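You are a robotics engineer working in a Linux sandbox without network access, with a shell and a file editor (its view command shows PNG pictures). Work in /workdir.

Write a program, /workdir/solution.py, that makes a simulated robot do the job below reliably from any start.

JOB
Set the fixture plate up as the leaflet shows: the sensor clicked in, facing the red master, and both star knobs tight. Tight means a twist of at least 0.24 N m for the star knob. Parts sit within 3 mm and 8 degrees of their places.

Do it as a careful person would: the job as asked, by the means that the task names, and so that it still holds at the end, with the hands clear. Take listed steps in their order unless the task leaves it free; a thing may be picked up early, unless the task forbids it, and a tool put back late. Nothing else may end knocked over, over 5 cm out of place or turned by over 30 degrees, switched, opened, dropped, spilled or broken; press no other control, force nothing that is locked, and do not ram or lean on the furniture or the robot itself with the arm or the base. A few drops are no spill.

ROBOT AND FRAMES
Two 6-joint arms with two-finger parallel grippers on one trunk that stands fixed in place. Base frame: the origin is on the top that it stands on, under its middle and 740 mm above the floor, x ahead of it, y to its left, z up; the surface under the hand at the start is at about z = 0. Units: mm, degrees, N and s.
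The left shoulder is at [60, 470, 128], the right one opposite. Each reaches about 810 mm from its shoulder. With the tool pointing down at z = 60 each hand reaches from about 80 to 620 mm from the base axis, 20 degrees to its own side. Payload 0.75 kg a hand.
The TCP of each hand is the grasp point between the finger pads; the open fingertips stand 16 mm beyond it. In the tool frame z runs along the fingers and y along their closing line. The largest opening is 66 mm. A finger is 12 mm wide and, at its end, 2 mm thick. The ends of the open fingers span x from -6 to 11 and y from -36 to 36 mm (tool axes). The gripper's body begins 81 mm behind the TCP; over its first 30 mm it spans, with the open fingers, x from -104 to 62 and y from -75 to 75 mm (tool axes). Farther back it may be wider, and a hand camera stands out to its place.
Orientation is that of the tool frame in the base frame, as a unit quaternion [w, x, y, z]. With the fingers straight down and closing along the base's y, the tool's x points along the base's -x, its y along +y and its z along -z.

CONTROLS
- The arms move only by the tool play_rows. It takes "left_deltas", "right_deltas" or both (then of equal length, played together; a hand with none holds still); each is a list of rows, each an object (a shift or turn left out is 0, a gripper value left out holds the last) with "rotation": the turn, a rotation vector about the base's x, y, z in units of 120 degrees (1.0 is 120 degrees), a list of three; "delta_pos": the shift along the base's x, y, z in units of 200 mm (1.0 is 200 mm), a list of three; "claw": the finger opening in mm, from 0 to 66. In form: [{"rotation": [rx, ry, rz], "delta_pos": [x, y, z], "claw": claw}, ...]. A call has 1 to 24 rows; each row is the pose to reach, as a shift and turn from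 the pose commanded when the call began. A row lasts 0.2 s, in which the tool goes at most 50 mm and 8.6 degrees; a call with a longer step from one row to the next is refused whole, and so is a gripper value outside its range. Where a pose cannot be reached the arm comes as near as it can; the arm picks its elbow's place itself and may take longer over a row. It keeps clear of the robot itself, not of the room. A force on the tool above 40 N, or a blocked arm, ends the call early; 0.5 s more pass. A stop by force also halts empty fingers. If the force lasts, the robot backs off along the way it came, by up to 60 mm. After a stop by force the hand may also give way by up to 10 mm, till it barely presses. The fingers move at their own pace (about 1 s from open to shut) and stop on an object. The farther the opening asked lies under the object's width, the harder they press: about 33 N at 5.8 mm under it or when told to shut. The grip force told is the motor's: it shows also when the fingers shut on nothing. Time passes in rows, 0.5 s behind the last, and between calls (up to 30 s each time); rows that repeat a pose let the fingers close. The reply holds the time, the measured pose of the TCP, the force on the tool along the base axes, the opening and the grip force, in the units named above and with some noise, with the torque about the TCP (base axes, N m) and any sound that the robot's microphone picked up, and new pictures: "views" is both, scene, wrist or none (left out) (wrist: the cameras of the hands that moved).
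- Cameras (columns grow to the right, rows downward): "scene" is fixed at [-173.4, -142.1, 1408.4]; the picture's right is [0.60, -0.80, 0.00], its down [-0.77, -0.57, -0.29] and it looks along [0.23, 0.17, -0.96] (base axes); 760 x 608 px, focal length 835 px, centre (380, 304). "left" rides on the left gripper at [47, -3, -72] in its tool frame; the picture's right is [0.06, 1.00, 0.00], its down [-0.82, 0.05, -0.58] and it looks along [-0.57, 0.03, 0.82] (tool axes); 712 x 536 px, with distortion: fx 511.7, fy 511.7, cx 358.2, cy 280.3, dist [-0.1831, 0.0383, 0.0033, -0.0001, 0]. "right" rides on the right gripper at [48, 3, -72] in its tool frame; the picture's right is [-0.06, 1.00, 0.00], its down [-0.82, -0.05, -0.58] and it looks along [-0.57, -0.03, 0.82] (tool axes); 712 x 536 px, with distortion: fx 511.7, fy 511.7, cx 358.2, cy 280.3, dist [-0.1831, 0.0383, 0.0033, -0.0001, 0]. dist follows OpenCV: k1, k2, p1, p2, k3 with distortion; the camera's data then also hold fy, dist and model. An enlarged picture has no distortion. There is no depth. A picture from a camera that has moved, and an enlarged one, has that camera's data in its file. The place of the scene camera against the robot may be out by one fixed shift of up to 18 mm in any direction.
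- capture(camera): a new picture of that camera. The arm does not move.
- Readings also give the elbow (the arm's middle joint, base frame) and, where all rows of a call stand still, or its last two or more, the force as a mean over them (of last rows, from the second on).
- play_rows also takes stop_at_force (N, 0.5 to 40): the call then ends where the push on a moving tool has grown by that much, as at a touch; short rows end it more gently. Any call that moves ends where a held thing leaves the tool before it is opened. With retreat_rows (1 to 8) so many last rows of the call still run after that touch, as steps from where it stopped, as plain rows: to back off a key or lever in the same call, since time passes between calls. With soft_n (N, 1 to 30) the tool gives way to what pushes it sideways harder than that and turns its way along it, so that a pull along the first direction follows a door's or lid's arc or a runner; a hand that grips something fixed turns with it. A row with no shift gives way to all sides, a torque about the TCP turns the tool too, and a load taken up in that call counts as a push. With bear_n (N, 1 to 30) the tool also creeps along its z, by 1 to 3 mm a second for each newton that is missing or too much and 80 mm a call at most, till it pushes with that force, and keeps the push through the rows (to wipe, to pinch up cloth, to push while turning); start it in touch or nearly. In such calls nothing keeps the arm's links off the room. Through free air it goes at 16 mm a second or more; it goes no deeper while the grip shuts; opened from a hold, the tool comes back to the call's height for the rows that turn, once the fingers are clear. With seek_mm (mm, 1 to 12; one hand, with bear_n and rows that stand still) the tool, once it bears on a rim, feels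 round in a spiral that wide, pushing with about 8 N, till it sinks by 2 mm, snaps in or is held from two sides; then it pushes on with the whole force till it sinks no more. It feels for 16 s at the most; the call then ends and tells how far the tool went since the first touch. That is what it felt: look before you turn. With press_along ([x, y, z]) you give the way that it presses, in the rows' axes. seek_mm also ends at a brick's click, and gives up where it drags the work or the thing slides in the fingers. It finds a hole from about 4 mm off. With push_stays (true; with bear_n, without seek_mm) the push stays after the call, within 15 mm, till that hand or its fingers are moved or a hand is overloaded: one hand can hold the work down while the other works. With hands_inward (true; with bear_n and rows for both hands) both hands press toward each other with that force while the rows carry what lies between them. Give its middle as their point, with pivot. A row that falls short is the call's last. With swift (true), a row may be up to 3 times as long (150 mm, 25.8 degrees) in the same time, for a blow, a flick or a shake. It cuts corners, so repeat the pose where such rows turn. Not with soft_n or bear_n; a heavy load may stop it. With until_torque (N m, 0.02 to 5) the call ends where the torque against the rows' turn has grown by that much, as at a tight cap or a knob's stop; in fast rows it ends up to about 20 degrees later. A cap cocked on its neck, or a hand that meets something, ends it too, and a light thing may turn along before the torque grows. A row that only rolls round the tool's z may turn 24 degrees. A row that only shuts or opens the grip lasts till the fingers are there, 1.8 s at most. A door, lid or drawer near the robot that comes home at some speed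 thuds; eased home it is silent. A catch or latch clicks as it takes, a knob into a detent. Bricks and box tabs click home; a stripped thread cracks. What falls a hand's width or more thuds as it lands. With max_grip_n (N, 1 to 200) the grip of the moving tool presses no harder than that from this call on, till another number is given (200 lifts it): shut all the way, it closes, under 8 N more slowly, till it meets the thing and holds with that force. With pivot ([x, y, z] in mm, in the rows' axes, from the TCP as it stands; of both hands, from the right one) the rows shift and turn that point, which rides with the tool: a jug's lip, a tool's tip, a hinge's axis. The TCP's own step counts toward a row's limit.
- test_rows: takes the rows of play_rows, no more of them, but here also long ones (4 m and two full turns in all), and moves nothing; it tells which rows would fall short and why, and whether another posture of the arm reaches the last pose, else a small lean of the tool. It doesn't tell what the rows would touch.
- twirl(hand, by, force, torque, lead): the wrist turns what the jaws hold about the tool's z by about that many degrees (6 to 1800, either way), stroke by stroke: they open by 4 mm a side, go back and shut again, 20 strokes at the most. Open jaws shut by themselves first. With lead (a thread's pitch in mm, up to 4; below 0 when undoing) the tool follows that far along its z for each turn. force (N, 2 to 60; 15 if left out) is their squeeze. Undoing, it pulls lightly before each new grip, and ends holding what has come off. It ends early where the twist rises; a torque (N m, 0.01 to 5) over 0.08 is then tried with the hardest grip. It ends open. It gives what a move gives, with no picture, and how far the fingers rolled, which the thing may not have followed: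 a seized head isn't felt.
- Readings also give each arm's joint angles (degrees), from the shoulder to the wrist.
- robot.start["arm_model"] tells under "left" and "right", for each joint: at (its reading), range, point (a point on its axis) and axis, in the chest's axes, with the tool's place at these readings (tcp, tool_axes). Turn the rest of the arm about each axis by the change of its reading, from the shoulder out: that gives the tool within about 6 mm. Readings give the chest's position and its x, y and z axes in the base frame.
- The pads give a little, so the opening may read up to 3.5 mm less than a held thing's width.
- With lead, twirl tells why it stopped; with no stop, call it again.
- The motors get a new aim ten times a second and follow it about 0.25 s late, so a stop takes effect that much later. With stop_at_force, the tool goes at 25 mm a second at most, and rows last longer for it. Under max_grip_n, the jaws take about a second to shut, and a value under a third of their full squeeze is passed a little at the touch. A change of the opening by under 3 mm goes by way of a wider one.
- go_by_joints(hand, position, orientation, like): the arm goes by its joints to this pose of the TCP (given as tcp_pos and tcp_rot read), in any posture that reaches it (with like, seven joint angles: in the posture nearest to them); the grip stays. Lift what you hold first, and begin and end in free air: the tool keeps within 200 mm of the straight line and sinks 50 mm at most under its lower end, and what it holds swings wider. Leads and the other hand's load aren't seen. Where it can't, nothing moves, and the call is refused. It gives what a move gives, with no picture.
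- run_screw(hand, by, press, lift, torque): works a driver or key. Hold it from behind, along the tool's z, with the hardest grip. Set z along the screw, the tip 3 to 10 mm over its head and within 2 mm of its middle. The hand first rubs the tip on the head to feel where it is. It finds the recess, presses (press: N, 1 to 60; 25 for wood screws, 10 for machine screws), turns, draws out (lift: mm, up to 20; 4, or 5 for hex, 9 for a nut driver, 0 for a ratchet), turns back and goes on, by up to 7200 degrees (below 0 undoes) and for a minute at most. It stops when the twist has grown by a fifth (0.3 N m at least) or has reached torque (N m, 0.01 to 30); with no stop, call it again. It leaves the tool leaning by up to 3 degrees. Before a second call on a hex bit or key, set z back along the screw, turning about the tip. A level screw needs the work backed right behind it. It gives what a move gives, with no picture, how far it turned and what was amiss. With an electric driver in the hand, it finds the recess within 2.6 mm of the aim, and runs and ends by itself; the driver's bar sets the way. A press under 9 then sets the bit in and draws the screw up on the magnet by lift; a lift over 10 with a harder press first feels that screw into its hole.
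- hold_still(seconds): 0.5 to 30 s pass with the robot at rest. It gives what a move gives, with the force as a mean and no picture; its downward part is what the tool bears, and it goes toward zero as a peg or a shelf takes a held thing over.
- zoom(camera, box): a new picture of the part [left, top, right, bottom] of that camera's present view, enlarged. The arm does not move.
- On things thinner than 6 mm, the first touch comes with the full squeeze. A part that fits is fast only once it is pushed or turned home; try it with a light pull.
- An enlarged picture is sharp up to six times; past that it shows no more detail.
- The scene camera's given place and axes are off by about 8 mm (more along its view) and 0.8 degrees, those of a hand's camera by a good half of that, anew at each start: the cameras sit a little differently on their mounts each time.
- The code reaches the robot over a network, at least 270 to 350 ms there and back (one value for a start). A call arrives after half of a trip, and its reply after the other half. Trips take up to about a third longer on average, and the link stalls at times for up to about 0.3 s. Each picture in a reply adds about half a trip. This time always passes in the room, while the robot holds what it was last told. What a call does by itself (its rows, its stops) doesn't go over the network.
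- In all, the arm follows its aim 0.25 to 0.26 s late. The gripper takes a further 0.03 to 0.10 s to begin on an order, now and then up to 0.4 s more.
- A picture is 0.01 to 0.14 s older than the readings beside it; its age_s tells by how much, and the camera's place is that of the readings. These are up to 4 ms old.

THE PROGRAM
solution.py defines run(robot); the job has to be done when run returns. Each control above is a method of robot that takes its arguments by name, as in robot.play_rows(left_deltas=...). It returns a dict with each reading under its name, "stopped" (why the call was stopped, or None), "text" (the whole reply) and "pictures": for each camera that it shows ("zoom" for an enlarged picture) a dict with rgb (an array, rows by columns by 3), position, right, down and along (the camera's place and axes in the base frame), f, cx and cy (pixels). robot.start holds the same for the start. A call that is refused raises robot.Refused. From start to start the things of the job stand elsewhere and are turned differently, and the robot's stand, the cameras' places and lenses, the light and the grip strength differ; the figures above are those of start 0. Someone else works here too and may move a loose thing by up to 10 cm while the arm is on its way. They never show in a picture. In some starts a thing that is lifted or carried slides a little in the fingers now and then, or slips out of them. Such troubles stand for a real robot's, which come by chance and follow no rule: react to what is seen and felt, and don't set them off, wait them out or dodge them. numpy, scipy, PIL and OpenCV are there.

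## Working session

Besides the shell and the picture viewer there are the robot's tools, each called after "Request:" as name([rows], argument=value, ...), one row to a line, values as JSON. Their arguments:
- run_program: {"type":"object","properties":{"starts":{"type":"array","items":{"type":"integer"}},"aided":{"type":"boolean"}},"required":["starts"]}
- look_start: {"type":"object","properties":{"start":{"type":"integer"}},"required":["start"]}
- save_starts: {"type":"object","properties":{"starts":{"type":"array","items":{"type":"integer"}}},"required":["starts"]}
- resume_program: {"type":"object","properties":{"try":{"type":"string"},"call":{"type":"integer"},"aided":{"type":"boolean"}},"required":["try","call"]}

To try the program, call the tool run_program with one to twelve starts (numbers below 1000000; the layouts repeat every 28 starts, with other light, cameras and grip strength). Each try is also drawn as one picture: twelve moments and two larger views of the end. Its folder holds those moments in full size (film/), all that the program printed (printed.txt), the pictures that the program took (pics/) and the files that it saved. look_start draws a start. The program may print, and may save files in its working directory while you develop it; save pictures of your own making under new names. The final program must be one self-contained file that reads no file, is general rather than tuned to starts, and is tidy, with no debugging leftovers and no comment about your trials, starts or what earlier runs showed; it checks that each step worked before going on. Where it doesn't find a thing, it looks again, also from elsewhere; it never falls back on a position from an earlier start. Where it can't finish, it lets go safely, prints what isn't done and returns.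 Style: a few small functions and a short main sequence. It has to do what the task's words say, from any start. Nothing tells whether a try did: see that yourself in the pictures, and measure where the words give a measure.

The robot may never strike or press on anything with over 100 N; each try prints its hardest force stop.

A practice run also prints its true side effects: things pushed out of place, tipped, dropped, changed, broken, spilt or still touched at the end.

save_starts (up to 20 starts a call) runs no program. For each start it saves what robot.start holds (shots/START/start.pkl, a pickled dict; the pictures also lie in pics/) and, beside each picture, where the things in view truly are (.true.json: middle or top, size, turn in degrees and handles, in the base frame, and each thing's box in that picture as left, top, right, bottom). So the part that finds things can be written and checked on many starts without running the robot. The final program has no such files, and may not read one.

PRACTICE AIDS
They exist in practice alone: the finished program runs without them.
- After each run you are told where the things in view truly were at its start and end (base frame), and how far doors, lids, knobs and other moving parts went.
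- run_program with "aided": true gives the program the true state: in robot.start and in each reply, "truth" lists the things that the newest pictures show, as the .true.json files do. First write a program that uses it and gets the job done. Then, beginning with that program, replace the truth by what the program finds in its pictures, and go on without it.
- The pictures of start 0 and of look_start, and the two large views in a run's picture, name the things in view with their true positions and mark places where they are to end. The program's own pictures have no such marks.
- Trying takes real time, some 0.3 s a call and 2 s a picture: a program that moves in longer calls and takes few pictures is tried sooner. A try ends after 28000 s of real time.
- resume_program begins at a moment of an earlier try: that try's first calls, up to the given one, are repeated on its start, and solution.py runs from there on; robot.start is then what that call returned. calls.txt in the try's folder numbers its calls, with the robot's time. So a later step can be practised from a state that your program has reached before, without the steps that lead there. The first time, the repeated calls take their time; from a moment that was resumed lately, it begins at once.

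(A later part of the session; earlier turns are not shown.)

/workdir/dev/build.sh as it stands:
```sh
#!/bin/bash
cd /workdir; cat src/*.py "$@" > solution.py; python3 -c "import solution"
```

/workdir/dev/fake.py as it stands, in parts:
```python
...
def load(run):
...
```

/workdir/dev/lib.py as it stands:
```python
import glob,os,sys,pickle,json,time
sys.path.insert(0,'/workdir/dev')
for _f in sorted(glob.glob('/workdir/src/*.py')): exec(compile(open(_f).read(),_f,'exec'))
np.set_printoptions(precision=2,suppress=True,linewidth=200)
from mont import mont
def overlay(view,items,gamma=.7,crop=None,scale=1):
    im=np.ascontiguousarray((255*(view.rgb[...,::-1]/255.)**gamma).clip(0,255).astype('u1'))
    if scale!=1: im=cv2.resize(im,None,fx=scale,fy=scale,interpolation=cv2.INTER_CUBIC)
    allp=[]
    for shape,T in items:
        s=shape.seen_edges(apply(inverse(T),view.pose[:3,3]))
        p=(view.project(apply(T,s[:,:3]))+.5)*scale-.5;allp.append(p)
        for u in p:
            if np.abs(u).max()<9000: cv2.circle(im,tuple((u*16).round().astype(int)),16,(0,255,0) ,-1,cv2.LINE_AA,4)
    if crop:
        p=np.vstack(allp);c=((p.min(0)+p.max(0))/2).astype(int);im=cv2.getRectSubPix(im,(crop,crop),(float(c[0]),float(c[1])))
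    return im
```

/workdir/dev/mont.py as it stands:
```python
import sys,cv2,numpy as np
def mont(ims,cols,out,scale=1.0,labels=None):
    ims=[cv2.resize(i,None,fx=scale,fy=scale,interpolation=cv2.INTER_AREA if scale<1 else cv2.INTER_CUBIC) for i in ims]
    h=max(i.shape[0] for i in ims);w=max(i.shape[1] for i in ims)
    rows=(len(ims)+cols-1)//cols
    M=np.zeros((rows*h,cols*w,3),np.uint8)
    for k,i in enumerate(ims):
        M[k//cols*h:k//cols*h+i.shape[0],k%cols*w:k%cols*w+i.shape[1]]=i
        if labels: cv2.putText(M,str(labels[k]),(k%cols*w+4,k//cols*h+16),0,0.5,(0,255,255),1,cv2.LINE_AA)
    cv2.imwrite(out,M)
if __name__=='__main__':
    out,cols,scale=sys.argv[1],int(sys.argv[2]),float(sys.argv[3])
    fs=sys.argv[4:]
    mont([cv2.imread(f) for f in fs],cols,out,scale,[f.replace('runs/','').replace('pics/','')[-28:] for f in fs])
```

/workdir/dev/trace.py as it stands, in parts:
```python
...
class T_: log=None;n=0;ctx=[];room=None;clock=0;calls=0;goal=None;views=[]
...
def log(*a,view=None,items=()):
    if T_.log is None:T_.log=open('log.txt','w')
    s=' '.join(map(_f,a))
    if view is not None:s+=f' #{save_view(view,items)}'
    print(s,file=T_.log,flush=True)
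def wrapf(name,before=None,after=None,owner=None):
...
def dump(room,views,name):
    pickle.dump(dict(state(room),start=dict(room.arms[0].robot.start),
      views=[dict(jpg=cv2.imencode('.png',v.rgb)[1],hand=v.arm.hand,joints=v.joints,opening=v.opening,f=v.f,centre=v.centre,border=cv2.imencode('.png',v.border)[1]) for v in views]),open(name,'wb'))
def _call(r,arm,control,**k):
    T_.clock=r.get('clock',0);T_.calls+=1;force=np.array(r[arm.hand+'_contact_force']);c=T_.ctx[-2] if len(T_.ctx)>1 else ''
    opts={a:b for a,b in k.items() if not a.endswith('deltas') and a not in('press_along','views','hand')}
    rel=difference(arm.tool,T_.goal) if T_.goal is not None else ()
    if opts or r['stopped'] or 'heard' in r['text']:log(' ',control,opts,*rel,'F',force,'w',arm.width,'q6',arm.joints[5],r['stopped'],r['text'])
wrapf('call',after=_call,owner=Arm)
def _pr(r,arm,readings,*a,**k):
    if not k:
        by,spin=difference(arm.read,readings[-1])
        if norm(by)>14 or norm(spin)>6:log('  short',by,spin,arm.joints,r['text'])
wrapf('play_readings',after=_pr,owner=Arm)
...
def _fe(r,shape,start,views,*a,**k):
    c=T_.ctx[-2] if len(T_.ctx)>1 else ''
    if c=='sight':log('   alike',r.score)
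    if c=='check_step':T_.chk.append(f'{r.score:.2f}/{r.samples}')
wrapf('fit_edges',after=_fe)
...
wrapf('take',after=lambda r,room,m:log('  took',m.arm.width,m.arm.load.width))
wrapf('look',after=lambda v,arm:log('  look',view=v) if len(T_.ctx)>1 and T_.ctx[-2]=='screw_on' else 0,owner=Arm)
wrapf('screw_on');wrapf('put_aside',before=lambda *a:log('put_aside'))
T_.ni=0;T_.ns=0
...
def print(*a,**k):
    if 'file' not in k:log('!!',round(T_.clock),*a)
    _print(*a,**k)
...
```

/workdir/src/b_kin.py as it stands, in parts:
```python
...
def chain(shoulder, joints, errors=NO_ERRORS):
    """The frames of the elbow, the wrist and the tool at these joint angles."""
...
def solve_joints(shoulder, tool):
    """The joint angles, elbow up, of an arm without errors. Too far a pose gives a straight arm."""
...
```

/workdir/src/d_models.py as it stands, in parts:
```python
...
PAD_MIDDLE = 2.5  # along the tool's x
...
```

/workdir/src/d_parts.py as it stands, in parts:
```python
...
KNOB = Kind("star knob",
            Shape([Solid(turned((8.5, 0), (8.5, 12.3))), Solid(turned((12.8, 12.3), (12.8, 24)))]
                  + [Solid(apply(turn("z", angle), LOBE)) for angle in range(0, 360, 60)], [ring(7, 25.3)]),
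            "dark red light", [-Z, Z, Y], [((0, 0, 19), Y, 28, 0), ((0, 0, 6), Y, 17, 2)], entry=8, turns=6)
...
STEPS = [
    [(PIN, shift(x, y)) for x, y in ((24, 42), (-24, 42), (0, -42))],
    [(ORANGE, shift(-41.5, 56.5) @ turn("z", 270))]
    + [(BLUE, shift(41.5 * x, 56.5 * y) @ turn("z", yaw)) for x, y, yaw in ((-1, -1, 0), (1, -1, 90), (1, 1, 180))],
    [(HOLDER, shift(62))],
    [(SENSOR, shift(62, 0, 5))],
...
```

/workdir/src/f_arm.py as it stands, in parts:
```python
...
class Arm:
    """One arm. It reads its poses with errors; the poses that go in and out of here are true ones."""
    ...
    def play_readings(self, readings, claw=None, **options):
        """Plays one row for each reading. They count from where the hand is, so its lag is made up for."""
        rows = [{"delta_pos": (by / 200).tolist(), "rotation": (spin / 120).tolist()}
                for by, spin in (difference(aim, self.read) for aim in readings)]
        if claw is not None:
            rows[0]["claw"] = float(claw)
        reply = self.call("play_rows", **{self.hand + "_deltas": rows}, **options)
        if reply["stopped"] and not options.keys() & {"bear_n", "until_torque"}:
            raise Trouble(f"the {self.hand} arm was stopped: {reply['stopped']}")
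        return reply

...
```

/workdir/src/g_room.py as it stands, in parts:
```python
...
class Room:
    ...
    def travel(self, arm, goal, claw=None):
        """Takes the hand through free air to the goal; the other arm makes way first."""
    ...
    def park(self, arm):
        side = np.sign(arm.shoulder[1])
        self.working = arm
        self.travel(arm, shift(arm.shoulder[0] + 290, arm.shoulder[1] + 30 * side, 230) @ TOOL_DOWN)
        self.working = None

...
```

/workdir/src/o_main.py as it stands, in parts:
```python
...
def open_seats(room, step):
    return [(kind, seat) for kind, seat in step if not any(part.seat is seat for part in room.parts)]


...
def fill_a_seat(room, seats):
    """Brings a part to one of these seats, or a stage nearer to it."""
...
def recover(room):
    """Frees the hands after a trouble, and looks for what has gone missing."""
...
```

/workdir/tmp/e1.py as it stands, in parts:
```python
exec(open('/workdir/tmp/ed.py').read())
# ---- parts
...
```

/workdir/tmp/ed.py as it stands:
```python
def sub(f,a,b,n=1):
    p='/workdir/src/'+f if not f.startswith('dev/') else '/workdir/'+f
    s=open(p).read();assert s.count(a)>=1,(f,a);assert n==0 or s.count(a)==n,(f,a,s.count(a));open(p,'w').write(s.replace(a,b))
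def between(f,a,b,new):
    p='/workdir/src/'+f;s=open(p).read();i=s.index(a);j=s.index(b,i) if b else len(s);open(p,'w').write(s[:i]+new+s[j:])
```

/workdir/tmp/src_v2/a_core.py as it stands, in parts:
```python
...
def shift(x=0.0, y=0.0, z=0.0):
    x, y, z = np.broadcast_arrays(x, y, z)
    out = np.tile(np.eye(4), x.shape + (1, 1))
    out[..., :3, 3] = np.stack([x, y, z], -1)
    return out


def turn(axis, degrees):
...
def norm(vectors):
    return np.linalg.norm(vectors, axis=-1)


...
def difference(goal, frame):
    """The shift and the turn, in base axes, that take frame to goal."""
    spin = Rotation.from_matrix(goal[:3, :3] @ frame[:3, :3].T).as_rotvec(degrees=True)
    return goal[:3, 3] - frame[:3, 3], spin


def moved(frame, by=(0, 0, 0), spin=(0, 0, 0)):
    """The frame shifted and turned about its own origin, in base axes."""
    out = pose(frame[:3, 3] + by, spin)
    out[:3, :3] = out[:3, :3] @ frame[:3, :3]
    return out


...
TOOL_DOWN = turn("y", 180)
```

```bash
cd /workdir; export OMP_NUM_THREADS=1 OPENBLAS_NUM_THREADS=1; python3 - <<'E'
exec(open('/workdir/tmp/ed.py').read())
sub('dev/trace.py',"""wrapf('look',after=lambda v,arm:log('  look',view=v) if len(T_.ctx)>1 and T_.ctx[-2]=='screw_on' else 0,owner=Arm)
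wrapf('screw_on');""","""wrapf('start_thread');wrapf('tighten');wrapf('find_where_lost');wrapf('bend_elbow',after=lambda r,a:log('bent',a.joints),owner=Arm);""")
sub('dev/trace.py',"""    if c=='check_step':""","""    if c=='find_where_lost':log('   lost?',r.score,r.samples)
    if c=='check_step':""")
sub('dev/trace.py',"if opts or r['stopped'] or 'heard' in r['text']:log(' ',control","if opts or r['stopped'] or 'heard' in r['text'] or 'out of reach' in r['text']:log(' ',round(T_.clock),control")
sub('dev/trace.py',"if norm(by)>14 or","if norm(by)>30 or")
E
cat > dev/x_knob.py <<'E'

def guard_map(room):
    arm=room.arms[0];room.park(arm);out=[]
    def probe(name,centre,direction,tilt,yaw,z,r0,r1):
        frame=shift(*centre)@turn('z',direction)
        rs=np.linspace(r0,r1,21);P=[frame@shift(r,0,z)@turn('y',tilt)@turn('z',yaw)@TOOL_DOWN for r in rs]
        j=solve_joints(arm.shoulder,P[0])
        if abs(j[5])>165:return
        half=chain(arm.shoulder,(j+arm.joints)/2)[2]
        rows=[{"delta_pos":(by/200).tolist(),"rotation":(spin/120).tolist()} for by,spin in (difference(a,arm.read) for a in [half]+P)]
        try:t=arm.robot.test_rows(left_deltas=rows)['text']
        except arm.robot.Refused as e:t='REF '+str(e)
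        out.append((name,direction,tilt,yaw,z,np.array(P),t))
    for tilt in(0,15,30,45):
        for yaw in range(0,360,30):probe('foot',(60,470,0),-60,tilt,yaw,15,250,70)
    for tilt in(0,20):
        for yaw in range(0,360,45):probe('trunk',(0,0,0),50,tilt,yaw,15,220,50)
    pickle.dump(out,open('guard.pkl','wb'))
def set_up(room):
    guard_map(room)
    real=Arm.call
    def call(self,control,**k):
        if control=='twirl':
            k['by']=200;r=real(self,control,**k);return dict(r,stopped='torque asked for')
        return real(self,control,**k)
    Arm.call=call
    co=globals()['carry_out'];n=[0]
    def carry(room,m):
        if m.final and m.part.kind is KNOB:
            n[0]+=1
            if n[0]==2:m.hold=m.hold@shift(PAD_MIDDLE)
        co(room,m)
    globals()['carry_out']=carry
    for step,count in((STEPS[1][:1],4),(STEPS[7],5)):
        for i in range(count):
            if not open_seats(room,step):break
            try:fill_a_seat(room,open_seats(room,step))
            except Trouble as t:
                print(t);room.failures.append(room.working.tool);recover(room)
            except Impossible as t:print(t);break
    arm=room.arms[1];room.travel(arm,chain(arm.shoulder,np.array([55,30,40,10,105,100.]))[2])
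    try:arm.play_readings([moved(arm.read,(10*i,15*i,10*i)) for i in range(1,7)])
    except Trouble as t:print(t)
    log('stretched',arm.joints)
    room.park(arm);log('parked',arm.joints)
E
dev/build.sh dev/trace.py dev/x_knob.py
```

```text
(no output)
```

Request:
run_program(starts=[30,9,37])

```text
start 30: the program ran to its end; ended at 650 s after 310 calls; force stops 0; side effects: none; picture: runs/020_start30/film.png
truly, at the start (base frame, mm): rest pin middle [214.0, 24.0, 12.0], turned 87.0 degrees; rest pin middle [276.0, 403.0, 12.0], turned 21.0 degrees; rest pin middle [314.0, 355.0, 12.0], turned 103.0 degrees; heel post middle [342.0, 425.0, 27.0], turned 159.0 degrees; heel post middle [395.0, 217.0, 27.0], turned 71.0 degrees; orange corner locator middle [109.0, 360.0, 12.0], turned 180.0 degrees; blue corner locator middle [79.0, 211.0, 12.0], turned 129.0 degrees; blue corner locator middle [110.0, 28.0, 12.0], turned -149.0 degrees; blue corner locator middle [404.0, 360.0, 12.0], turned 54.0 degrees; sensor holder middle [441.0, 256.0, 14.0], turned 179.0 degrees; setting master middle [68.0, -308.0, 26.0], turned 0.0 degrees; clamp strap middle [164.0, -207.0, 6.0], turned -142.0 degrees; clamp strap middle [446.0, -348.0, 6.0], turned -90.0 degrees; part sensor middle [427.0, -44.0, 21.0], turned -132.0 degrees; star knob middle [361.0, -179.0, 13.0], turned -130.0 degrees; star knob middle [413.0, 65.0, 13.0], turned 169.0 degrees
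truly, at the end (base frame, mm): rest pin middle [214.0, 24.0, 12.0], turned 87.0 degrees; rest pin middle [276.0, 403.0, 12.0], turned 21.0 degrees; rest pin middle [314.0, 355.0, 12.0], turned 103.0 degrees; heel post middle [342.0, 425.0, 27.0], turned 159.0 degrees; heel post middle [395.0, 217.0, 27.0], turned 71.0 degrees; orange corner locator middle [104.0, 362.0, 12.0], turned 172.0 degrees; blue corner locator middle [79.0, 211.0, 12.0], turned 129.0 degrees; blue corner locator middle [110.0, 28.0, 12.0], turned -149.0 degrees; blue corner locator middle [404.0, 360.0, 12.0], turned 54.0 degrees; sensor holder middle [441.0, 256.0, 14.0], turned 179.0 degrees; setting master middle [68.0, -308.0, 26.0], turned 0.0 degrees; clamp strap middle [164.0, -207.0, 6.0], turned -142.0 degrees; clamp strap middle [446.0, -348.0, 6.0], turned -90.0 degrees; part sensor middle [427.0, -44.0, 21.0], turned -132.0 degrees; star knob middle [300.0, -72.0, 89.0], turned -174.0 degrees; star knob middle [300.0, 72.0, 89.0], turned -107.0 degrees
the fingers shut to 0.0 mm on the orange corner locator
no arm can bring a orange corner locator to its seat
Not done: rest pin, rest pin, rest pin, orange corner locator, blue corner locator, blue corner locator, blue corner locator, sensor holder, sensor, heel post, heel post, master, clamp strap, clamp strap.

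start 9: the program ran to its end; ended at 884 s after 407 calls; force stops 1, the hardest at 41 N; side effects: none; picture: runs/020_start9/film.png
truly, at the start (base frame, mm): rest pin middle [82.0, 338.0, 12.0], turned 99.0 degrees; rest pin middle [376.0, 234.0, 12.0], turned 93.0 degrees; rest pin middle [118.0, 310.0, 12.0], turned 6.0 degrees; heel post middle [417.0, 326.0, 27.0], turned -80.0 degrees; heel post middle [218.0, 57.0, 27.0], turned 45.0 degrees; orange corner locator middle [55.0, 220.0, 12.0], turned -142.0 degrees; blue corner locator middle [330.0, 215.0, 12.0], turned 179.0 degrees; blue corner locator middle [418.0, 168.0, 12.0], turned -152.0 degrees; blue corner locator middle [300.0, 336.0, 12.0], turned 60.0 degrees; sensor holder middle [438.0, -52.0, 14.0], turned -16.0 degrees; setting master middle [215.0, -379.0, 26.0], turned -130.0 degrees; clamp strap middle [129.0, 18.0, 6.0], turned -129.0 degrees; clamp strap middle [404.0, -249.0, 6.0], turned 58.0 degrees; part sensor middle [124.0, 142.0, 21.0], turned 102.0 degrees; star knob middle [455.0, -110.0, 13.0], turned 59.0 degrees; star knob middle [260.0, -219.0, 13.0], turned 89.0 degrees
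truly, at the end (base frame, mm): rest pin middle [82.0, 338.0, 12.0], turned 99.0 degrees; rest pin middle [376.0, 234.0, 12.0], turned 93.0 degrees; rest pin middle [118.0, 310.0, 12.0], turned 6.0 degrees; heel post middle [417.0, 326.0, 27.0], turned -80.0 degrees; heel post middle [218.0, 57.0, 27.0], turned 45.0 degrees; orange corner locator middle [264.0, 52.0, 44.0], turned -90.0 degrees; blue corner locator middle [330.0, 215.0, 12.0], turned 179.0 degrees; blue corner locator middle [418.0, 168.0, 12.0], turned -152.0 degrees; blue corner locator middle [300.0, 336.0, 12.0], turned 60.0 degrees; sensor holder middle [438.0, -52.0, 14.0], turned -16.0 degrees; setting master middle [215.0, -379.0, 26.0], turned -130.0 degrees; clamp strap middle [129.0, 18.0, 6.0], turned -129.0 degrees; clamp strap middle [404.0, -249.0, 6.0], turned 58.0 degrees; part sensor middle [124.0, 142.0, 21.0], turned 102.0 degrees; star knob middle [300.0, -72.0, 88.0], turned -107.0 degrees; star knob middle [300.0, 72.0, 89.0], turned -53.0 degrees
the orange corner locator is not seen where it was
the orange corner locator is not seen in its seat
the right arm was stopped: stopped in row 3 (right hand): the force on the tool passed its limit at 41 N (the readings are from after the stop); the commanded pose is now the measured one
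Not done: rest pin, rest pin, rest pin, blue corner locator, blue corner locator, blue corner locator, sensor holder, sensor, heel post, heel post, master, clamp strap, clamp strap.

start 37: the program ran to its end; ended at 699 s after 351 calls; force stops 0; side effects: none; picture: runs/020_start37/film.png
truly, at the start (base frame, mm): rest pin middle [82.0, 338.0, 12.0], turned 99.0 degrees; rest pin middle [376.0, 234.0, 12.0], turned 93.0 degrees; rest pin middle [118.0, 310.0, 12.0], turned 6.0 degrees; heel post middle [417.0, 326.0, 27.0], turned -80.0 degrees; heel post middle [218.0, 57.0, 27.0], turned 45.0 degrees; orange corner locator middle [55.0, 220.0, 12.0], turned -142.0 degrees; blue corner locator middle [330.0, 215.0, 12.0], turned 179.0 degrees; blue corner locator middle [418.0, 168.0, 12.0], turned -152.0 degrees; blue corner locator middle [300.0, 336.0, 12.0], turned 60.0 degrees; sensor holder middle [438.0, -52.0, 14.0], turned -16.0 degrees; setting master middle [215.0, -379.0, 26.0], turned -130.0 degrees; clamp strap middle [129.0, 18.0, 6.0], turned -129.0 degrees; clamp strap middle [404.0, -249.0, 6.0], turned 58.0 degrees; part sensor middle [124.0, 142.0, 21.0], turned 102.0 degrees; star knob middle [455.0, -110.0, 13.0], turned 59.0 degrees; star knob middle [260.0, -219.0, 13.0], turned 89.0 degrees
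truly, at the end (base frame, mm): rest pin middle [82.0, 338.0, 12.0], turned 99.0 degrees; rest pin middle [376.0, 234.0, 12.0], turned 93.0 degrees; rest pin middle [118.0, 310.0, 12.0], turned 6.0 degrees; heel post middle [417.0, 326.0, 27.0], turned -80.0 degrees; heel post middle [218.0, 57.0, 27.0], turned 45.0 degrees; orange corner locator middle [264.0, 51.0, 44.0], turned -90.0 degrees; blue corner locator middle [330.0, 215.0, 12.0], turned 179.0 degrees; blue corner locator middle [418.0, 168.0, 12.0], turned -152.0 degrees; blue corner locator middle [300.0, 336.0, 12.0], turned 60.0 degrees; sensor holder middle [438.0, -52.0, 14.0], turned -16.0 degrees; setting master middle [215.0, -379.0, 26.0], turned -130.0 degrees; clamp strap middle [129.0, 18.0, 6.0], turned -129.0 degrees; clamp strap middle [404.0, -249.0, 6.0], turned 58.0 degrees; part sensor middle [124.0, 142.0, 21.0], turned 102.0 degrees; star knob middle [300.0, -72.0, 89.0], turned 10.0 degrees; star knob middle [300.0, 72.0, 89.0], turned -53.0 degrees
Not done: rest pin, rest pin, rest pin, blue corner locator, blue corner locator, blue corner locator, sensor holder, sensor, heel post, heel post, master, clamp strap, clamp strap.
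```

```bash
cd /workdir; for d in runs/020_*; do echo $d; tail -1 $d/log.txt; stat -c %y $d/views.pkl $d/log.txt; done
```

```text
runs/020_start30
end 649 s sim 252 calls 861 s real 92 cpu
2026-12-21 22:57:01.029858046 +0000
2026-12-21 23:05:29.065875555 +0000
runs/020_start37
end 699 s sim 293 calls 936 s real 98 cpu
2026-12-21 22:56:42.669857413 +0000
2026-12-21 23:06:41.121878039 +0000
runs/020_start9
end 884 s sim 349 calls 1139 s real 117 cpu
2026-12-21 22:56:43.933857457 +0000
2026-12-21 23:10:06.765885126 +0000
```

```bash
cd /workdir; for s in 30 9; do echo ---- $s; sed 1d runs/020_start$s/log.txt | grep -v alike | sed 's/; the commanded pose is now the measured one//g; s/stops so far.*//; s/play_rows //; s/stopped in row/row/g' | cut -c1-230 | grep -v "max_grip_n': 200"; done | head -150
```

```text
---- 30
bent [63.5 25.3 51.9 -0.0 110.2 63.3]
identify 1 262 47 views 44 s pin[212.0 26.2 12.0]0 pin[308.0 358.3 12.0]0 pin[268.8 405.7 12.0]0 locator[103.1 361.2 12.0]0 locator[107.3 29.4 12.0]0 locator[397.4 364.1 12.0]0 locator[75.8 211.8 12.0]0 holder[435.1 261.4 13.7]0 s
== 295 orange corner locator left final 10.00 [108.0 366.3 0.0] 0 > [255.9 59.4 32.0] 0 tilt 22 22 w 34
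  sight 0.56 192 [0.3 -1.0 -0.7] [-0.0 -0.2 -0.5] #1
  sight 0.64 186 [-0.2 0.0 0.3] [-0.5 0.0 -0.0] #2
  328 {} F [0.1 -0.7 2.5] w 43.10 q6 12.49 None left hand out of reach, approached as far as the arm can: row 2 (row 2: the arm would meet the robot's body; short by 7.0 mm and 0.0 degrees)
  329 {} F [0.7 -0.4 3.1] w 43.10 q6 12.49 None left hand out of reach, approached as far as the arm can: row 1 (row 1: the arm would meet the robot's body; short by 7.0 mm and 0.0 degrees)
  330 {} F [-0.4 -0.2 1.2] w 43.10 q6 12.58 None left hand out of reach, approached as far as the arm can: row 1 (row 1: the arm would meet the robot's body; short by 8.0 mm and 0.0 degrees)
  331 {} F [-1.3 -0.1 1.9] w 43.10 q6 12.51 None left hand out of reach, approached as far as the arm can: row 1 (row 1: the arm would meet the robot's body; short by 8.0 mm and 0.0 degrees)
  332 {} F [-0.2 -1.0 1.2] w 43.10 q6 12.52 None left hand out of reach, approached as far as the arm can: row 1 (row 1: the arm would meet the robot's body; short by 10.0 mm and 0.0 degrees)
  333 {} F [-0.4 0.0 1.5] w 43.10 q6 12.52 None left hand out of reach, approached as far as the arm can: row 1 (row 1: the arm would meet the robot's body; short by 9.0 mm and 0.0 degrees)
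  334 {} F [-0.7 0.2 1.8] w 43.10 q6 12.53 None left hand out of reach, approached as far as the arm can: row 1 (row 1: the arm would meet the robot's body; short by 9.0 mm and 0.0 degrees)
  335 {} F [-0.3 0.1 1.9] w 43.10 q6 12.53 None left hand out of reach, approached as far as the arm can: row 1 (row 1: the arm would meet the robot's body; short by 9.0 mm and 0.0 degrees)
  creep [0.3 -7.0 16.9] [-0.0 -0.2 -0.4]
  341 {} F [-0.4 -1.0 1.3] w 43.20 q6 12.99 None left hand out of reach, approached as far as the arm can: row 1 (row 1: the arm would meet the robot's body; short by 18.0 mm and 1.0 degrees)
  short [2.0 14.5 -34.3] [0.1 -0.3 -0.2] [-76.9 -15.8 149.7 3.5 65.6 13.0] left hand out of reach, approached as far as the arm can: row 1 (row 1: the arm would meet the robot's body; short by 18.0 mm and 1.0 degrees)
!! 341 the fingers shut to 0.0 mm on the orange corner locator
!! 341 no arm can bring a orange corner locator to its seat
== 341 star knob right final 0.05 [361.3 -174.6 0.0] 0 > [298.8 -68.6 76.0] 0 tilt 0 0 w 28
  sight 0.63 115 [-0.3 -0.6 0.9] [-0.1 0.0 -0.0] #3
  sight 0.60 113 [-0.4 -0.1 0.1] [-0.3 0.0 -0.2] #4
  creep [0.3 0.2 -0.5] [-0.6 0.6 -0.2]
  took 27.10 27.10
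  measure_load 0.54 62 [-0.4 -0.6 -0.7] [-0.0 0.6 0.2] #5
  plate_in 0.69 227 [0.1 -0.1 0.1] [-0.1 0.0 -0.0] #6
  creep [-0.3 -0.4 -1.0] [-0.2 0.2 0.1]
  390 {'bear_n': 4} [-0.2 0.0 7.5] [-0.2 0.2 0.1] F [-0.5 -3.4 9.5] w 27.10 q6 -148.35 None 
  394 {'bear_n': 4, 'until_torque': 0.3} [2.3 -1.2 6.1] [-0.6 1.3 59.9] F [1.5 0.0 8.1] w 27.10 q6 151.08 None 
  398 {'bear_n': 4} [2.2 -1.2 6.2] [-0.5 1.5 59.7] F [2.0 3.1 -15.1] w 27.10 q6 151.24 None 
  creep [-0.8 1.1 2.4] [0.6 -0.3 0.6]
  410 {'max_grip_n': 12} [2.8 1.5 4.9] [-1.7 0.5 -0.4] F [2.6 3.2 -0.1] w 27.40 q6 -147.78 None 
  413 {'until_torque': 0.25} [2.5 2.4 4.6] [-1.3 2.6 60.6] F [3.4 6.4 -0.4] w 27.40 q6 150.57 None 
  422 {'max_grip_n': 12} [2.4 1.3 -0.0] [-3.5 1.3 -0.1] F [2.1 4.2 0.1] w 26.00 q6 -148.02 None 
  427 {'until_torque': 0.25} [2.5 2.3 -2.6] [-2.1 5.1 60.0] F [4.0 8.6 -0.2] w 25.60 q6 150.83 None 
  creep [-0.4 -2.0 -1.0] [-0.2 0.1 0.2]
  438 {'max_grip_n': 12} [0.2 1.0 6.9] [-6.1 2.3 -0.2] F [0.1 0.4 0.3] w 27.60 q6 -147.50 None 
  442 {'until_torque': 0.25} [2.9 2.9 10.3] [-2.9 6.5 60.7] F [4.5 8.9 3.5] w 27.80 q6 150.24 None 
  creep [-0.5 -0.5 -0.4] [0.3 -0.0 0.1]
  454 {'max_grip_n': 12} [0.9 1.0 1.5] [-6.4 3.9 0.1] F [2.8 4.7 -0.2] w 27.60 q6 -148.59 None 
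  458 {'until_torque': 0.25} [2.7 2.4 1.4] [-3.4 7.8 59.9] F [6.0 7.9 4.2] w 27.40 q6 150.82 None 
  466 {'max_grip_n': 12} [1.1 1.2 0.7] [-7.4 5.1 -0.6] F [2.7 4.1 0.3] w 27.40 q6 -148.21 None 
  470 {'until_torque': 0.25} [3.0 2.6 1.2] [-3.6 9.5 59.5] F [6.8 10.1 3.7] w 27.90 q6 150.84 None 
  486 twirl {'by': 200, 'lead': 1.25, 'torque': 0.35} [2.8 0.9 0.5] [5.1 12.8 159.2] F [0.0 -1.4 -0.5] w 42.50 q6 51.11 None fingers rolled: 200.0 | strokes: 2
  plate_in 0.71 337 [0.1 0.2 -0.0] [-0.1 0.0 -0.0] #7
  check_seated 0.64 103 [-0.9 0.2 2.0] [0.5 0.8 40.8] #8
== 491 star knob left final 0.05 [410.0 68.9 0.0] 0 > [297.3 75.4 76.0] 0 tilt 0 0 w 28
  sight 0.63 117 [0.4 -0.2 0.8] [-0.2 -0.2 -0.4] #9
  sight 0.60 117 [-0.0 -0.0 0.6] [0.2 -0.1 -0.1] #10
  creep [-0.3 -0.3 0.4] [0.7 0.1 0.1]
  took 26.70 26.70
  measure_load 0.50 67 [-0.2 0.7 -1.1] [-0.6 0.1 -0.3] #11
  plate_in 0.65 234 [-0.3 -0.2 -0.1] [-0.0 0.0 -0.1] #12
  creep [-0.0 -0.3 -1.1] [-1.0 -0.5 0.1]
  543 {'bear_n': 4} [-0.1 -0.2 7.5] [-1.0 -0.5 0.1] F [-0.2 1.0 3.0] w 26.70 q6 -147.09 None 
  547 {'bear_n': 4, 'until_torque': 0.3} [1.1 0.4 6.3] [-0.7 -0.9 62.1] F [0.3 -0.3 6.8] w 26.70 q6 150.84 None 
  550 {'bear_n': 4} [1.0 0.5 6.5] [-0.4 -0.9 61.6] F [1.7 -2.7 -11.9] w 26.70 q6 151.24 None 
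  creep [-0.1 -0.9 1.6] [-0.3 -0.3 0.3]
  561 {'max_grip_n': 12} [0.1 0.0 3.9] [0.2 1.6 1.0] F [2.5 -4.9 -0.3] w 27.40 q6 -147.15 None 
  565 {'until_torque': 0.25} [1.5 0.2 3.8] [1.9 -0.7 62.5] F [3.8 -7.6 3.3] w 27.40 q6 150.59 None 
  573 {'max_grip_n': 12} [0.3 -0.0 -0.1] [1.7 2.7 2.0] F [4.8 -7.8 0.5] w 27.30 q6 -148.02 None 
  577 {'until_torque': 0.25} [2.3 -0.1 2.1] [3.7 -0.8 62.3] F [5.3 -7.9 -1.4] w 27.30 q6 150.78 None 
  585 {'max_grip_n': 12} [0.7 0.8 -0.0] [3.5 3.9 1.8] F [4.6 -7.7 0.2] w 27.60 q6 -147.71 None 
  589 {'until_torque': 0.25} [2.0 -0.3 3.0] [5.8 -1.0 62.7] F [4.4 -8.0 0.7] w 27.60 q6 150.29 None 
  597 {'max_grip_n': 12} [0.6 1.7 -0.0] [5.4 4.9 2.2] F [2.6 -4.8 -0.7] w 27.60 q6 -148.06 None 
  601 {'until_torque': 0.25} [2.2 -1.0 4.5] [7.7 -1.0 62.6] F [6.2 -9.7 0.0] w 27.90 q6 150.35 None 
  609 {'max_grip_n': 12} [0.6 1.0 0.7] [7.1 5.0 2.2] F [4.1 -6.3 0.0] w 27.70 q6 -148.50 None 
  613 {'until_torque': 0.25} [2.2 -1.3 3.8] [9.3 -1.5 62.2] F [6.4 -10.4 1.8] w 28.20 q6 150.42 None 
  628 twirl {'by': 200, 'lead': 1.25, 'torque': 0.35} [0.4 -0.4 0.8] [9.3 -11.9 161.5] F [3.0 -5.3 -0.6] w 43.20 q6 51.14 None fingers rolled: 200.0 | strokes: 2
  plate_in 0.74 637 [0.1 0.0 -0.1] [-0.0 0.1 0.0] #13
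  check_seated 0.63 92 [0.3 0.4 2.0] [0.1 0.0 43.0] #14
  642 {} [29.8 -105.3 173.5] [-1.7 11.9 -132.5] F [-2.2 -4.5 -1.9] w 44.50 q6 99.55 None right hand out of reach, approached as far as the arm can: row 1 (row 1: the arm is stretched; short by 5.0 mm and 0.0 degrees)
  short [-51.4 -78.5 -51.4] [0.1 -0.1 -0.1] [54.6 42.0 15.9 9.9 118.7 99.5] right hand out of reach, approached as far as the arm can: row 1 (row 1: the arm is stretched; short by 5.0 mm and 0.0 degrees)
stretched [54.6 42.0 15.9 9.9 118.7 99.5]
  644 go_by_joints {'position': [286.68956479636887, -94.95650670460385, 282.58368806309954], 'orientation': [-0.08414201373351479, 0.3547336501128008, 0.931172081597106, -0.0016472573054866573], 'like': [54.63736786517224, 20.346
bent [54.6 22.0 52.1 9.8 110.0 99.6]
parked [-8.6 -11.6 101.2 2.5 93.3 -10.5]
!! 649 Not done: rest pin, rest pin, rest pin, orange corner locator, blue corner locator, blue corner locator, blue corner locator, sensor holder, sensor, heel post, heel post, master, clamp strap, clamp strap.
end 649 s sim 252 calls 861 s real 92 cpu
---- 9
== 289 orange corner locator left final 1.12 [52.1 225.5 0.0] 0 > [254.3 53.0 32.0] 0 tilt 0 0 w 34
  sight 0.00 213 [0.0 0.0 0.0] [0.0 0.0 0.0] #1
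!! 324 the orange corner locator is not seen where it was
   lost? 0.00 433
   lost? 0.00 433
   lost? 0.00 433
identify 2 347 2 views 2 s locator[-9.5 259.1 12.0]0
== 347 orange corner locator left final 1.12 [-8.6 266.1 0.0] 0 > [254.3 53.0 32.0] 0 tilt 0 0 w 34
  sight 0.66 206 [1.0 1.0 0.0] [0.3 0.1 -0.2] #2
  sight 0.70 217 [-0.2 0.1 -0.1] [0.2 0.1 0.0] #3
  creep [0.2 1.1 -0.7] [0.3 -0.1 0.3]
  took 33.00 33.00
  measure_load 0.66 181 [0.1 0.4 -0.2] [-0.5 -0.1 -0.7] #4
  plate_in 0.65 109 [0.0 0.8 -0.1] [0.0 -0.0 0.0] #5
  creep [0.2 -1.3 0.7] [0.7 0.1 -0.2]
  398 {'bear_n': 12} [1.6 -5.1 10.6] [-0.8 -0.5 -0.1] F [1.1 0.1 14.2] w 33.00 q6 110.23 None 
  413 {'bear_n': 12, 'seek_mm': 4} [10.8 -9.3 4.2] [0.2 0.2 -0.2] F [-3.6 3.7 0.9] w 33.00 q6 111.30 None the left tool went since the first touch: [9.2, -4.1, -6.7]
  431 {'bear_n': 20, 'seek_mm': 2} [12.2 -11.7 0.0] [-0.6 -0.1 -0.4] F [1.3 -6.6 9.5] w 33.00 q6 111.58 None the left tool went since the first touch: [-0.1, -1.1, 0.0]
  plate_in 0.75 199 [-0.1 0.6 -0.0] [0.0 0.0 0.0] #6
  check_seated 0.12 194 [0.4 1.9 -2.6] [0.6 -0.1 -0.5] #7
!! 436 the orange corner locator is not seen in its seat
   lost? 0.72 415
   lost? 0.72 418
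   lost? 0.72 415
identify 3 456 2 views 1 s locator[273.1 38.9 43.4]1
== 456 orange corner locator right final 10.19 [268.4 43.9 31.3] 1 > [254.3 53.0 32.0] 0 tilt 22 22 w 34
  sight 0.68 191 [-1.0 -0.1 1.0] [1.5 0.4 0.1] #8
  sight 0.72 192 [0.2 -0.2 0.2] [-0.7 -0.6 -0.0] #9
  creep [-0.1 0.2 -0.4] [-0.3 -0.2 -0.1]
  took 33.10 33.10
  measure_load 0.66 188 [-0.7 -0.2 0.2] [-0.8 0.1 0.6] #10
  plate_in 0.65 179 [-0.1 -0.2 0.8] [0.1 -0.1 0.1] #11
  creep [-0.4 -1.5 -1.4] [-0.1 0.2 -0.1]
  494 {'bear_n': 12} [0.3 0.8 -0.2] [0.3 -0.3 0.4] F [-3.0 -7.3 13.6] w 33.10 q6 151.73 None 
  plate_in 0.57 356 [-0.0 0.2 0.6] [0.1 -0.0 0.1] #12
  check_seated 0.66 192 [0.4 0.4 -0.2] [-0.4 -1.0 -0.1] #13
== 498 star knob right final 0.05 [449.7 -114.3 0.0] 0 > [294.9 -75.7 76.0] 0 tilt 0 0 w 28
  sight 0.69 98 [-1.8 -1.1 0.6] [-0.1 0.2 0.3] #14
  sight 0.56 113 [-0.1 0.3 -0.2] [-0.2 -0.0 -0.2] #15
  creep [0.3 0.6 -1.8] [-0.4 -0.1 0.2]
  took 27.00 27.00
  measure_load 0.56 63 [-1.2 -0.4 -0.1] [-0.2 -0.3 -0.2] #16
  plate_in 0.67 231 [-0.5 1.1 0.6] [-0.0 0.1 0.0] #17
  creep [-0.0 -0.5 -0.2] [-0.5 0.4 0.3]
  546 {'bear_n': 4} [0.3 0.1 7.7] [-0.2 0.2 0.3] F [-2.8 -3.5 12.6] w 27.20 q6 -149.18 None 
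  550 {'bear_n': 4, 'until_torque': 0.3} [2.3 -1.4 6.4] [0.4 1.6 59.4] F [-2.1 -2.0 9.8] w 27.20 q6 150.89 None 
  554 {'bear_n': 4} [2.2 -1.4 6.6] [0.3 1.8 59.0] F [0.3 -2.5 -14.1] w 27.20 q6 151.33 None 
  562 {'max_grip_n': 12} [0.9 0.6 6.9] [-3.0 0.7 -1.0] F [3.5 6.0 -0.4] w 27.50 q6 -147.28 None 
  566 {'until_torque': 0.25} [2.5 2.4 9.8] [-0.5 3.5 59.8] F [5.2 7.8 1.4] w 27.50 q6 150.60 None 
  574 {'max_grip_n': 12} [1.3 0.6 7.0] [-4.2 2.1 -0.4] F [3.9 6.3 0.7] w 27.60 q6 -148.34 None 
  578 {'until_torque': 0.25} [2.7 3.0 11.3] [-0.9 5.0 59.8] F [6.5 9.7 2.8] w 28.10 q6 150.48 None 
  586 {'max_grip_n': 12} [1.0 0.7 7.4] [-5.6 3.1 -0.7] F [3.6 5.8 -0.4] w 27.60 q6 -148.10 None 
  590 {'until_torque': 0.25} [3.1 3.8 11.6] [-1.7 6.9 59.6] F [6.0 10.2 1.8] w 28.00 q6 150.54 None 
  598 {'max_grip_n': 12} [1.1 0.8 7.7] [-7.4 4.2 -0.7] F [3.5 5.9 -0.5] w 27.80 q6 -148.13 None 
  602 {'until_torque': 0.25} [3.4 4.3 12.1] [-2.3 8.6 59.5] F [6.6 11.2 4.0] w 28.20 q6 150.48 None 
  610 {'max_grip_n': 12} [1.3 1.4 8.3] [-8.7 5.7 -0.9] F [3.0 5.7 -0.1] w 28.10 q6 -148.24 None 
  614 {'until_torque': 0.25} [3.6 5.6 13.3] [-2.3 10.1 59.5] F [7.2 12.7 -1.6] w 28.00 q6 150.26 None 
  622 {'max_grip_n': 12} [0.9 1.1 8.2] [-9.8 7.3 -1.0] F [3.5 5.3 0.0] w 28.20 q6 -148.43 None 
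  627 {'until_torque': 0.25} [-15.4 16.3 13.8] [-1.7 12.9 64.6] F [0.2 0.5 0.5] w 2.90 q6 147.05 row 16 (right hand): the held thing left the tool row 16 (right hand): the held thing left the tool
  637 {} [-32.2 20.3 16.1] [-9.5 10.5 5.7] F [2.1 7.2 3.7] w 45.50 q6 -151.71 row 3 (right hand): the force on the tool passed its limit at 41 N (the readings are from after the stop) 
!! 641 the right arm was stopped: row 3 (right hand): the force on the tool passed its limit at 41 N (the readings are from after the stop)
== 641 star knob right final 0.14 [294.5 -75.6 83.2] 2 > [294.9 -75.7 76.0] 0 tilt 2 0 w 28
  sight 0.69 100 [-0.9 -0.2 -5.4] [0.5 -1.5 2.6] #18
  sight 0.60 119 [-0.1 0.1 -0.5] [0.5 0.5 0.1] #19
  creep [-0.2 -0.4 -0.2] [0.2 -0.0 -0.0]
  creep [0.1 0.2 1.1] [0.0 -0.1 0.4]
  679 twirl {'by': 200, 'lead': 1.25, 'torque': 0.35} F [-0.2 -0.1 -0.1] w 43.20 q6 -127.29 the twist at the wrist rose to the torque asked for 
  plate_in 0.74 326 [-0.2 0.6 0.2] [-0.0 0.0 0.0] #20
  check_seated 0.69 119 [0.5 -0.1 0.6] [-0.2 -0.3 12.9] #21
== 683 star knob right STOP 6.10 [253.5 -220.9 0.0] 0 > [170.0 -30.0 0.0] 0 tilt 0 0 w 28
```

```bash
cd /workdir; export OMP_NUM_THREADS=1 OPENBLAS_NUM_THREADS=1; cat > tmp/g1.py <<'E'
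exec(open('dev/lib.py').read())
import re
G=pickle.load(open('runs/020_start30/guard.pkl','rb'));print(G[0][-1][:600]);print(G[-1][-1][:600])
for name,d,tilt,yaw,z,P,t in G:
    m=re.findall(r'row (\d+): ([^;]*); short by ([\d.]+)',t)
    m=[x for x in m if int(x[0])>1]
    if not m:print(name,tilt,yaw,'free' if 'REF' not in t else t[:60]);continue
    i=int(m[0][0])-2;c=np.array([60,470]) if name=='foot' else 0;r=norm(P[i][:2,3]-c)+float(m[0][2])
    print(name,tilt,yaw,round(r),m[0][1][:28],solve_joints(np.array([60,470,128]),P[i]).round()[1:],end=' | ' if yaw%60==0 else '\n')
E
python3 tmp/g1.py
```

```text
left hand would fall short: row 15, 16, 17, 18, 19, 20, 21, 22 (row 15: the arm would meet the robot's body; short by 7.0 mm and 0.0 degrees; no clear posture reaches the last pose from here)
left hand would fall short: row 19, 20, 21, 22 (row 19: the arm would meet the robot's body; short by 11.0 mm and 0.0 degrees; no clear posture reaches the last pose from here)
foot 0 0 140 the arm would meet the robot [-27. 161.   0.  46.  -0.] | foot 0 30 167 the arm would meet the robot [-20. 156.   0.  44. -30.]
foot 0 60 178 the arm would meet the robot [-18. 155.   0.  44. -60.] | foot 0 90 175 the arm would meet the robot [-18. 155.   0.  44. -90.]
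foot 0 120 173 the arm would meet the robot [ -18.  155.    0.   44. -120.] | foot 0 150 148 the arm would meet the robot [ -25.  159.    0.   45. -150.]
foot 0 210 273 joint 6 at its end (1 is at  [ -3. 139.  -0.  44. 150.]
foot 0 240 177 the arm would meet the robot [-18. 155.  -0.  44. 120.] | foot 0 270 175 the arm would meet the robot [-18. 155.  -0.  44.  90.]
foot 0 300 177 the arm would meet the robot [-18. 155.  -0.  44.  60.] | foot 0 330 151 the arm would meet the robot [-25. 159.  -0.  45.  30.]
foot 15 0 128 the arm would meet the robot [-15. 154.  -0.  56.  -0.] | foot 15 30 153 the arm would meet the robot [-12. 151.   0.  56. -30.]
foot 15 60 163 the arm would meet the robot [ -9. 147.   0.  56. -60.] | foot 15 90 160 the arm would meet the robot [-10. 149.   0.  56. -90.]
foot 15 120 157 the arm would meet the robot [ -10.  149.    0.   56. -120.] | foot 15 150 133 the arm would meet the robot [ -15.  154.    0.   56. -150.]
foot 15 210 278 joint 6 at its end (1 is at  [  6. 129.  -0.  60. 150.]
foot 15 240 162 the arm would meet the robot [-10. 149.  -0.  56. 120.] | foot 15 270 160 the arm would meet the robot [-10. 149.  -0.  56.  90.]
foot 15 300 160 the arm would meet the robot [-10. 149.  -0.  56.  60.] | foot 15 330 138 the arm would meet the robot [-14. 152.  -0.  56.  30.]
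foot 30 0 120 the arm would meet the robot [ -4. 148.   0.  66.  -0.] | foot 30 30 141 the arm would meet the robot [ -1. 144.   0.  67. -30.]
foot 30 60 151 the arm would meet the robot [  0. 143.  -0.  67. -60.] | foot 30 90 149 the arm would meet the robot [  0. 143.   0.  67. -90.]
foot 30 120 142 the arm would meet the robot [  -1.  144.    0.   67. -120.] | foot 30 150 120 the arm would meet the robot [  -4.  148.    0.   66. -150.]
foot 30 210 279 joint 6 at its end (1 is at  [ 16. 119.  -0.  75. 150.]
foot 30 240 148 the arm would meet the robot [  0. 143.  -0.  67. 120.] | foot 30 270 150 the arm would meet the robot [  0. 143.  -0.  67.  90.]
foot 30 300 145 the arm would meet the robot [ -1. 144.   0.  67.  60.] | foot 30 330 125 the arm would meet the robot [ -4. 148.  -0.  66.  30.]
foot 45 0 119 the arm would meet the robot [  9. 141.   0.  75.   0.] | foot 45 30 140 the arm would meet the robot [ 11. 137.   0.  77. -30.]
foot 45 60 149 the arm would meet the robot [ 12. 135.  -0.  78. -60.] | foot 45 90 149 the arm would meet the robot [ 12. 135.  -0.  78. -90.]
foot 45 120 138 the arm would meet the robot [  11.  137.    0.   77. -120.] | foot 45 150 118 the arm would meet the robot [   9.  141.    0.   75. -150.]
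foot 45 210 280 joint 6 at its end (1 is at  [ 26. 111.  -0.  89. 150.]
foot 45 240 146 the arm would meet the robot [ 12. 135.  -0.  78. 120.] | foot 45 270 150 the arm would meet the robot [ 12. 135.  -0.  78.  90.]
foot 45 300 143 the arm would meet the robot [ 11. 137.  -0.  77.  60.] | foot 45 330 124 the arm would meet the robot [  9. 141.  -0.  75.  30.]
trunk 0 0 93 the arm would meet the robot [  21.  105.    0.   55. -141.] | trunk 0 90 255 joint 6 at its end (1 is at  [  6. 127.  -0.  47. 145.]
trunk 0 135 96 the arm would meet the robot [ 19. 106.  -0.  54.  85.]
trunk 0 180 122 the arm would meet the robot [ 17. 111.  -0.  52.  42.] | trunk 0 225 98 the arm would meet the robot [ 19. 106.   0.  54.  -5.]
trunk 0 270 107 the arm would meet the robot [ 19. 108.   0.  53. -49.]
trunk 0 315 98 the arm would meet the robot [ 19. 106.   0.  54. -95.]
trunk 20 0 free
trunk 20 45 87 the arm would meet the robot [  14.  118.  -25.   36. -160.]
trunk 20 135 82 the arm would meet the robot [ 15. 116. -24.  37. 108.]
trunk 20 180 72 the arm would meet the robot [ 16. 115. -23.  37.  62.] | trunk 20 225 84 the arm would meet the robot [ 15. 116. -24.  37.  18.]
trunk 20 270 94 the arm would meet the robot [ 14. 118. -25.  36. -25.]
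trunk 20 315 86 the arm would meet the robot [ 15. 116. -24.  37. -72.]
```

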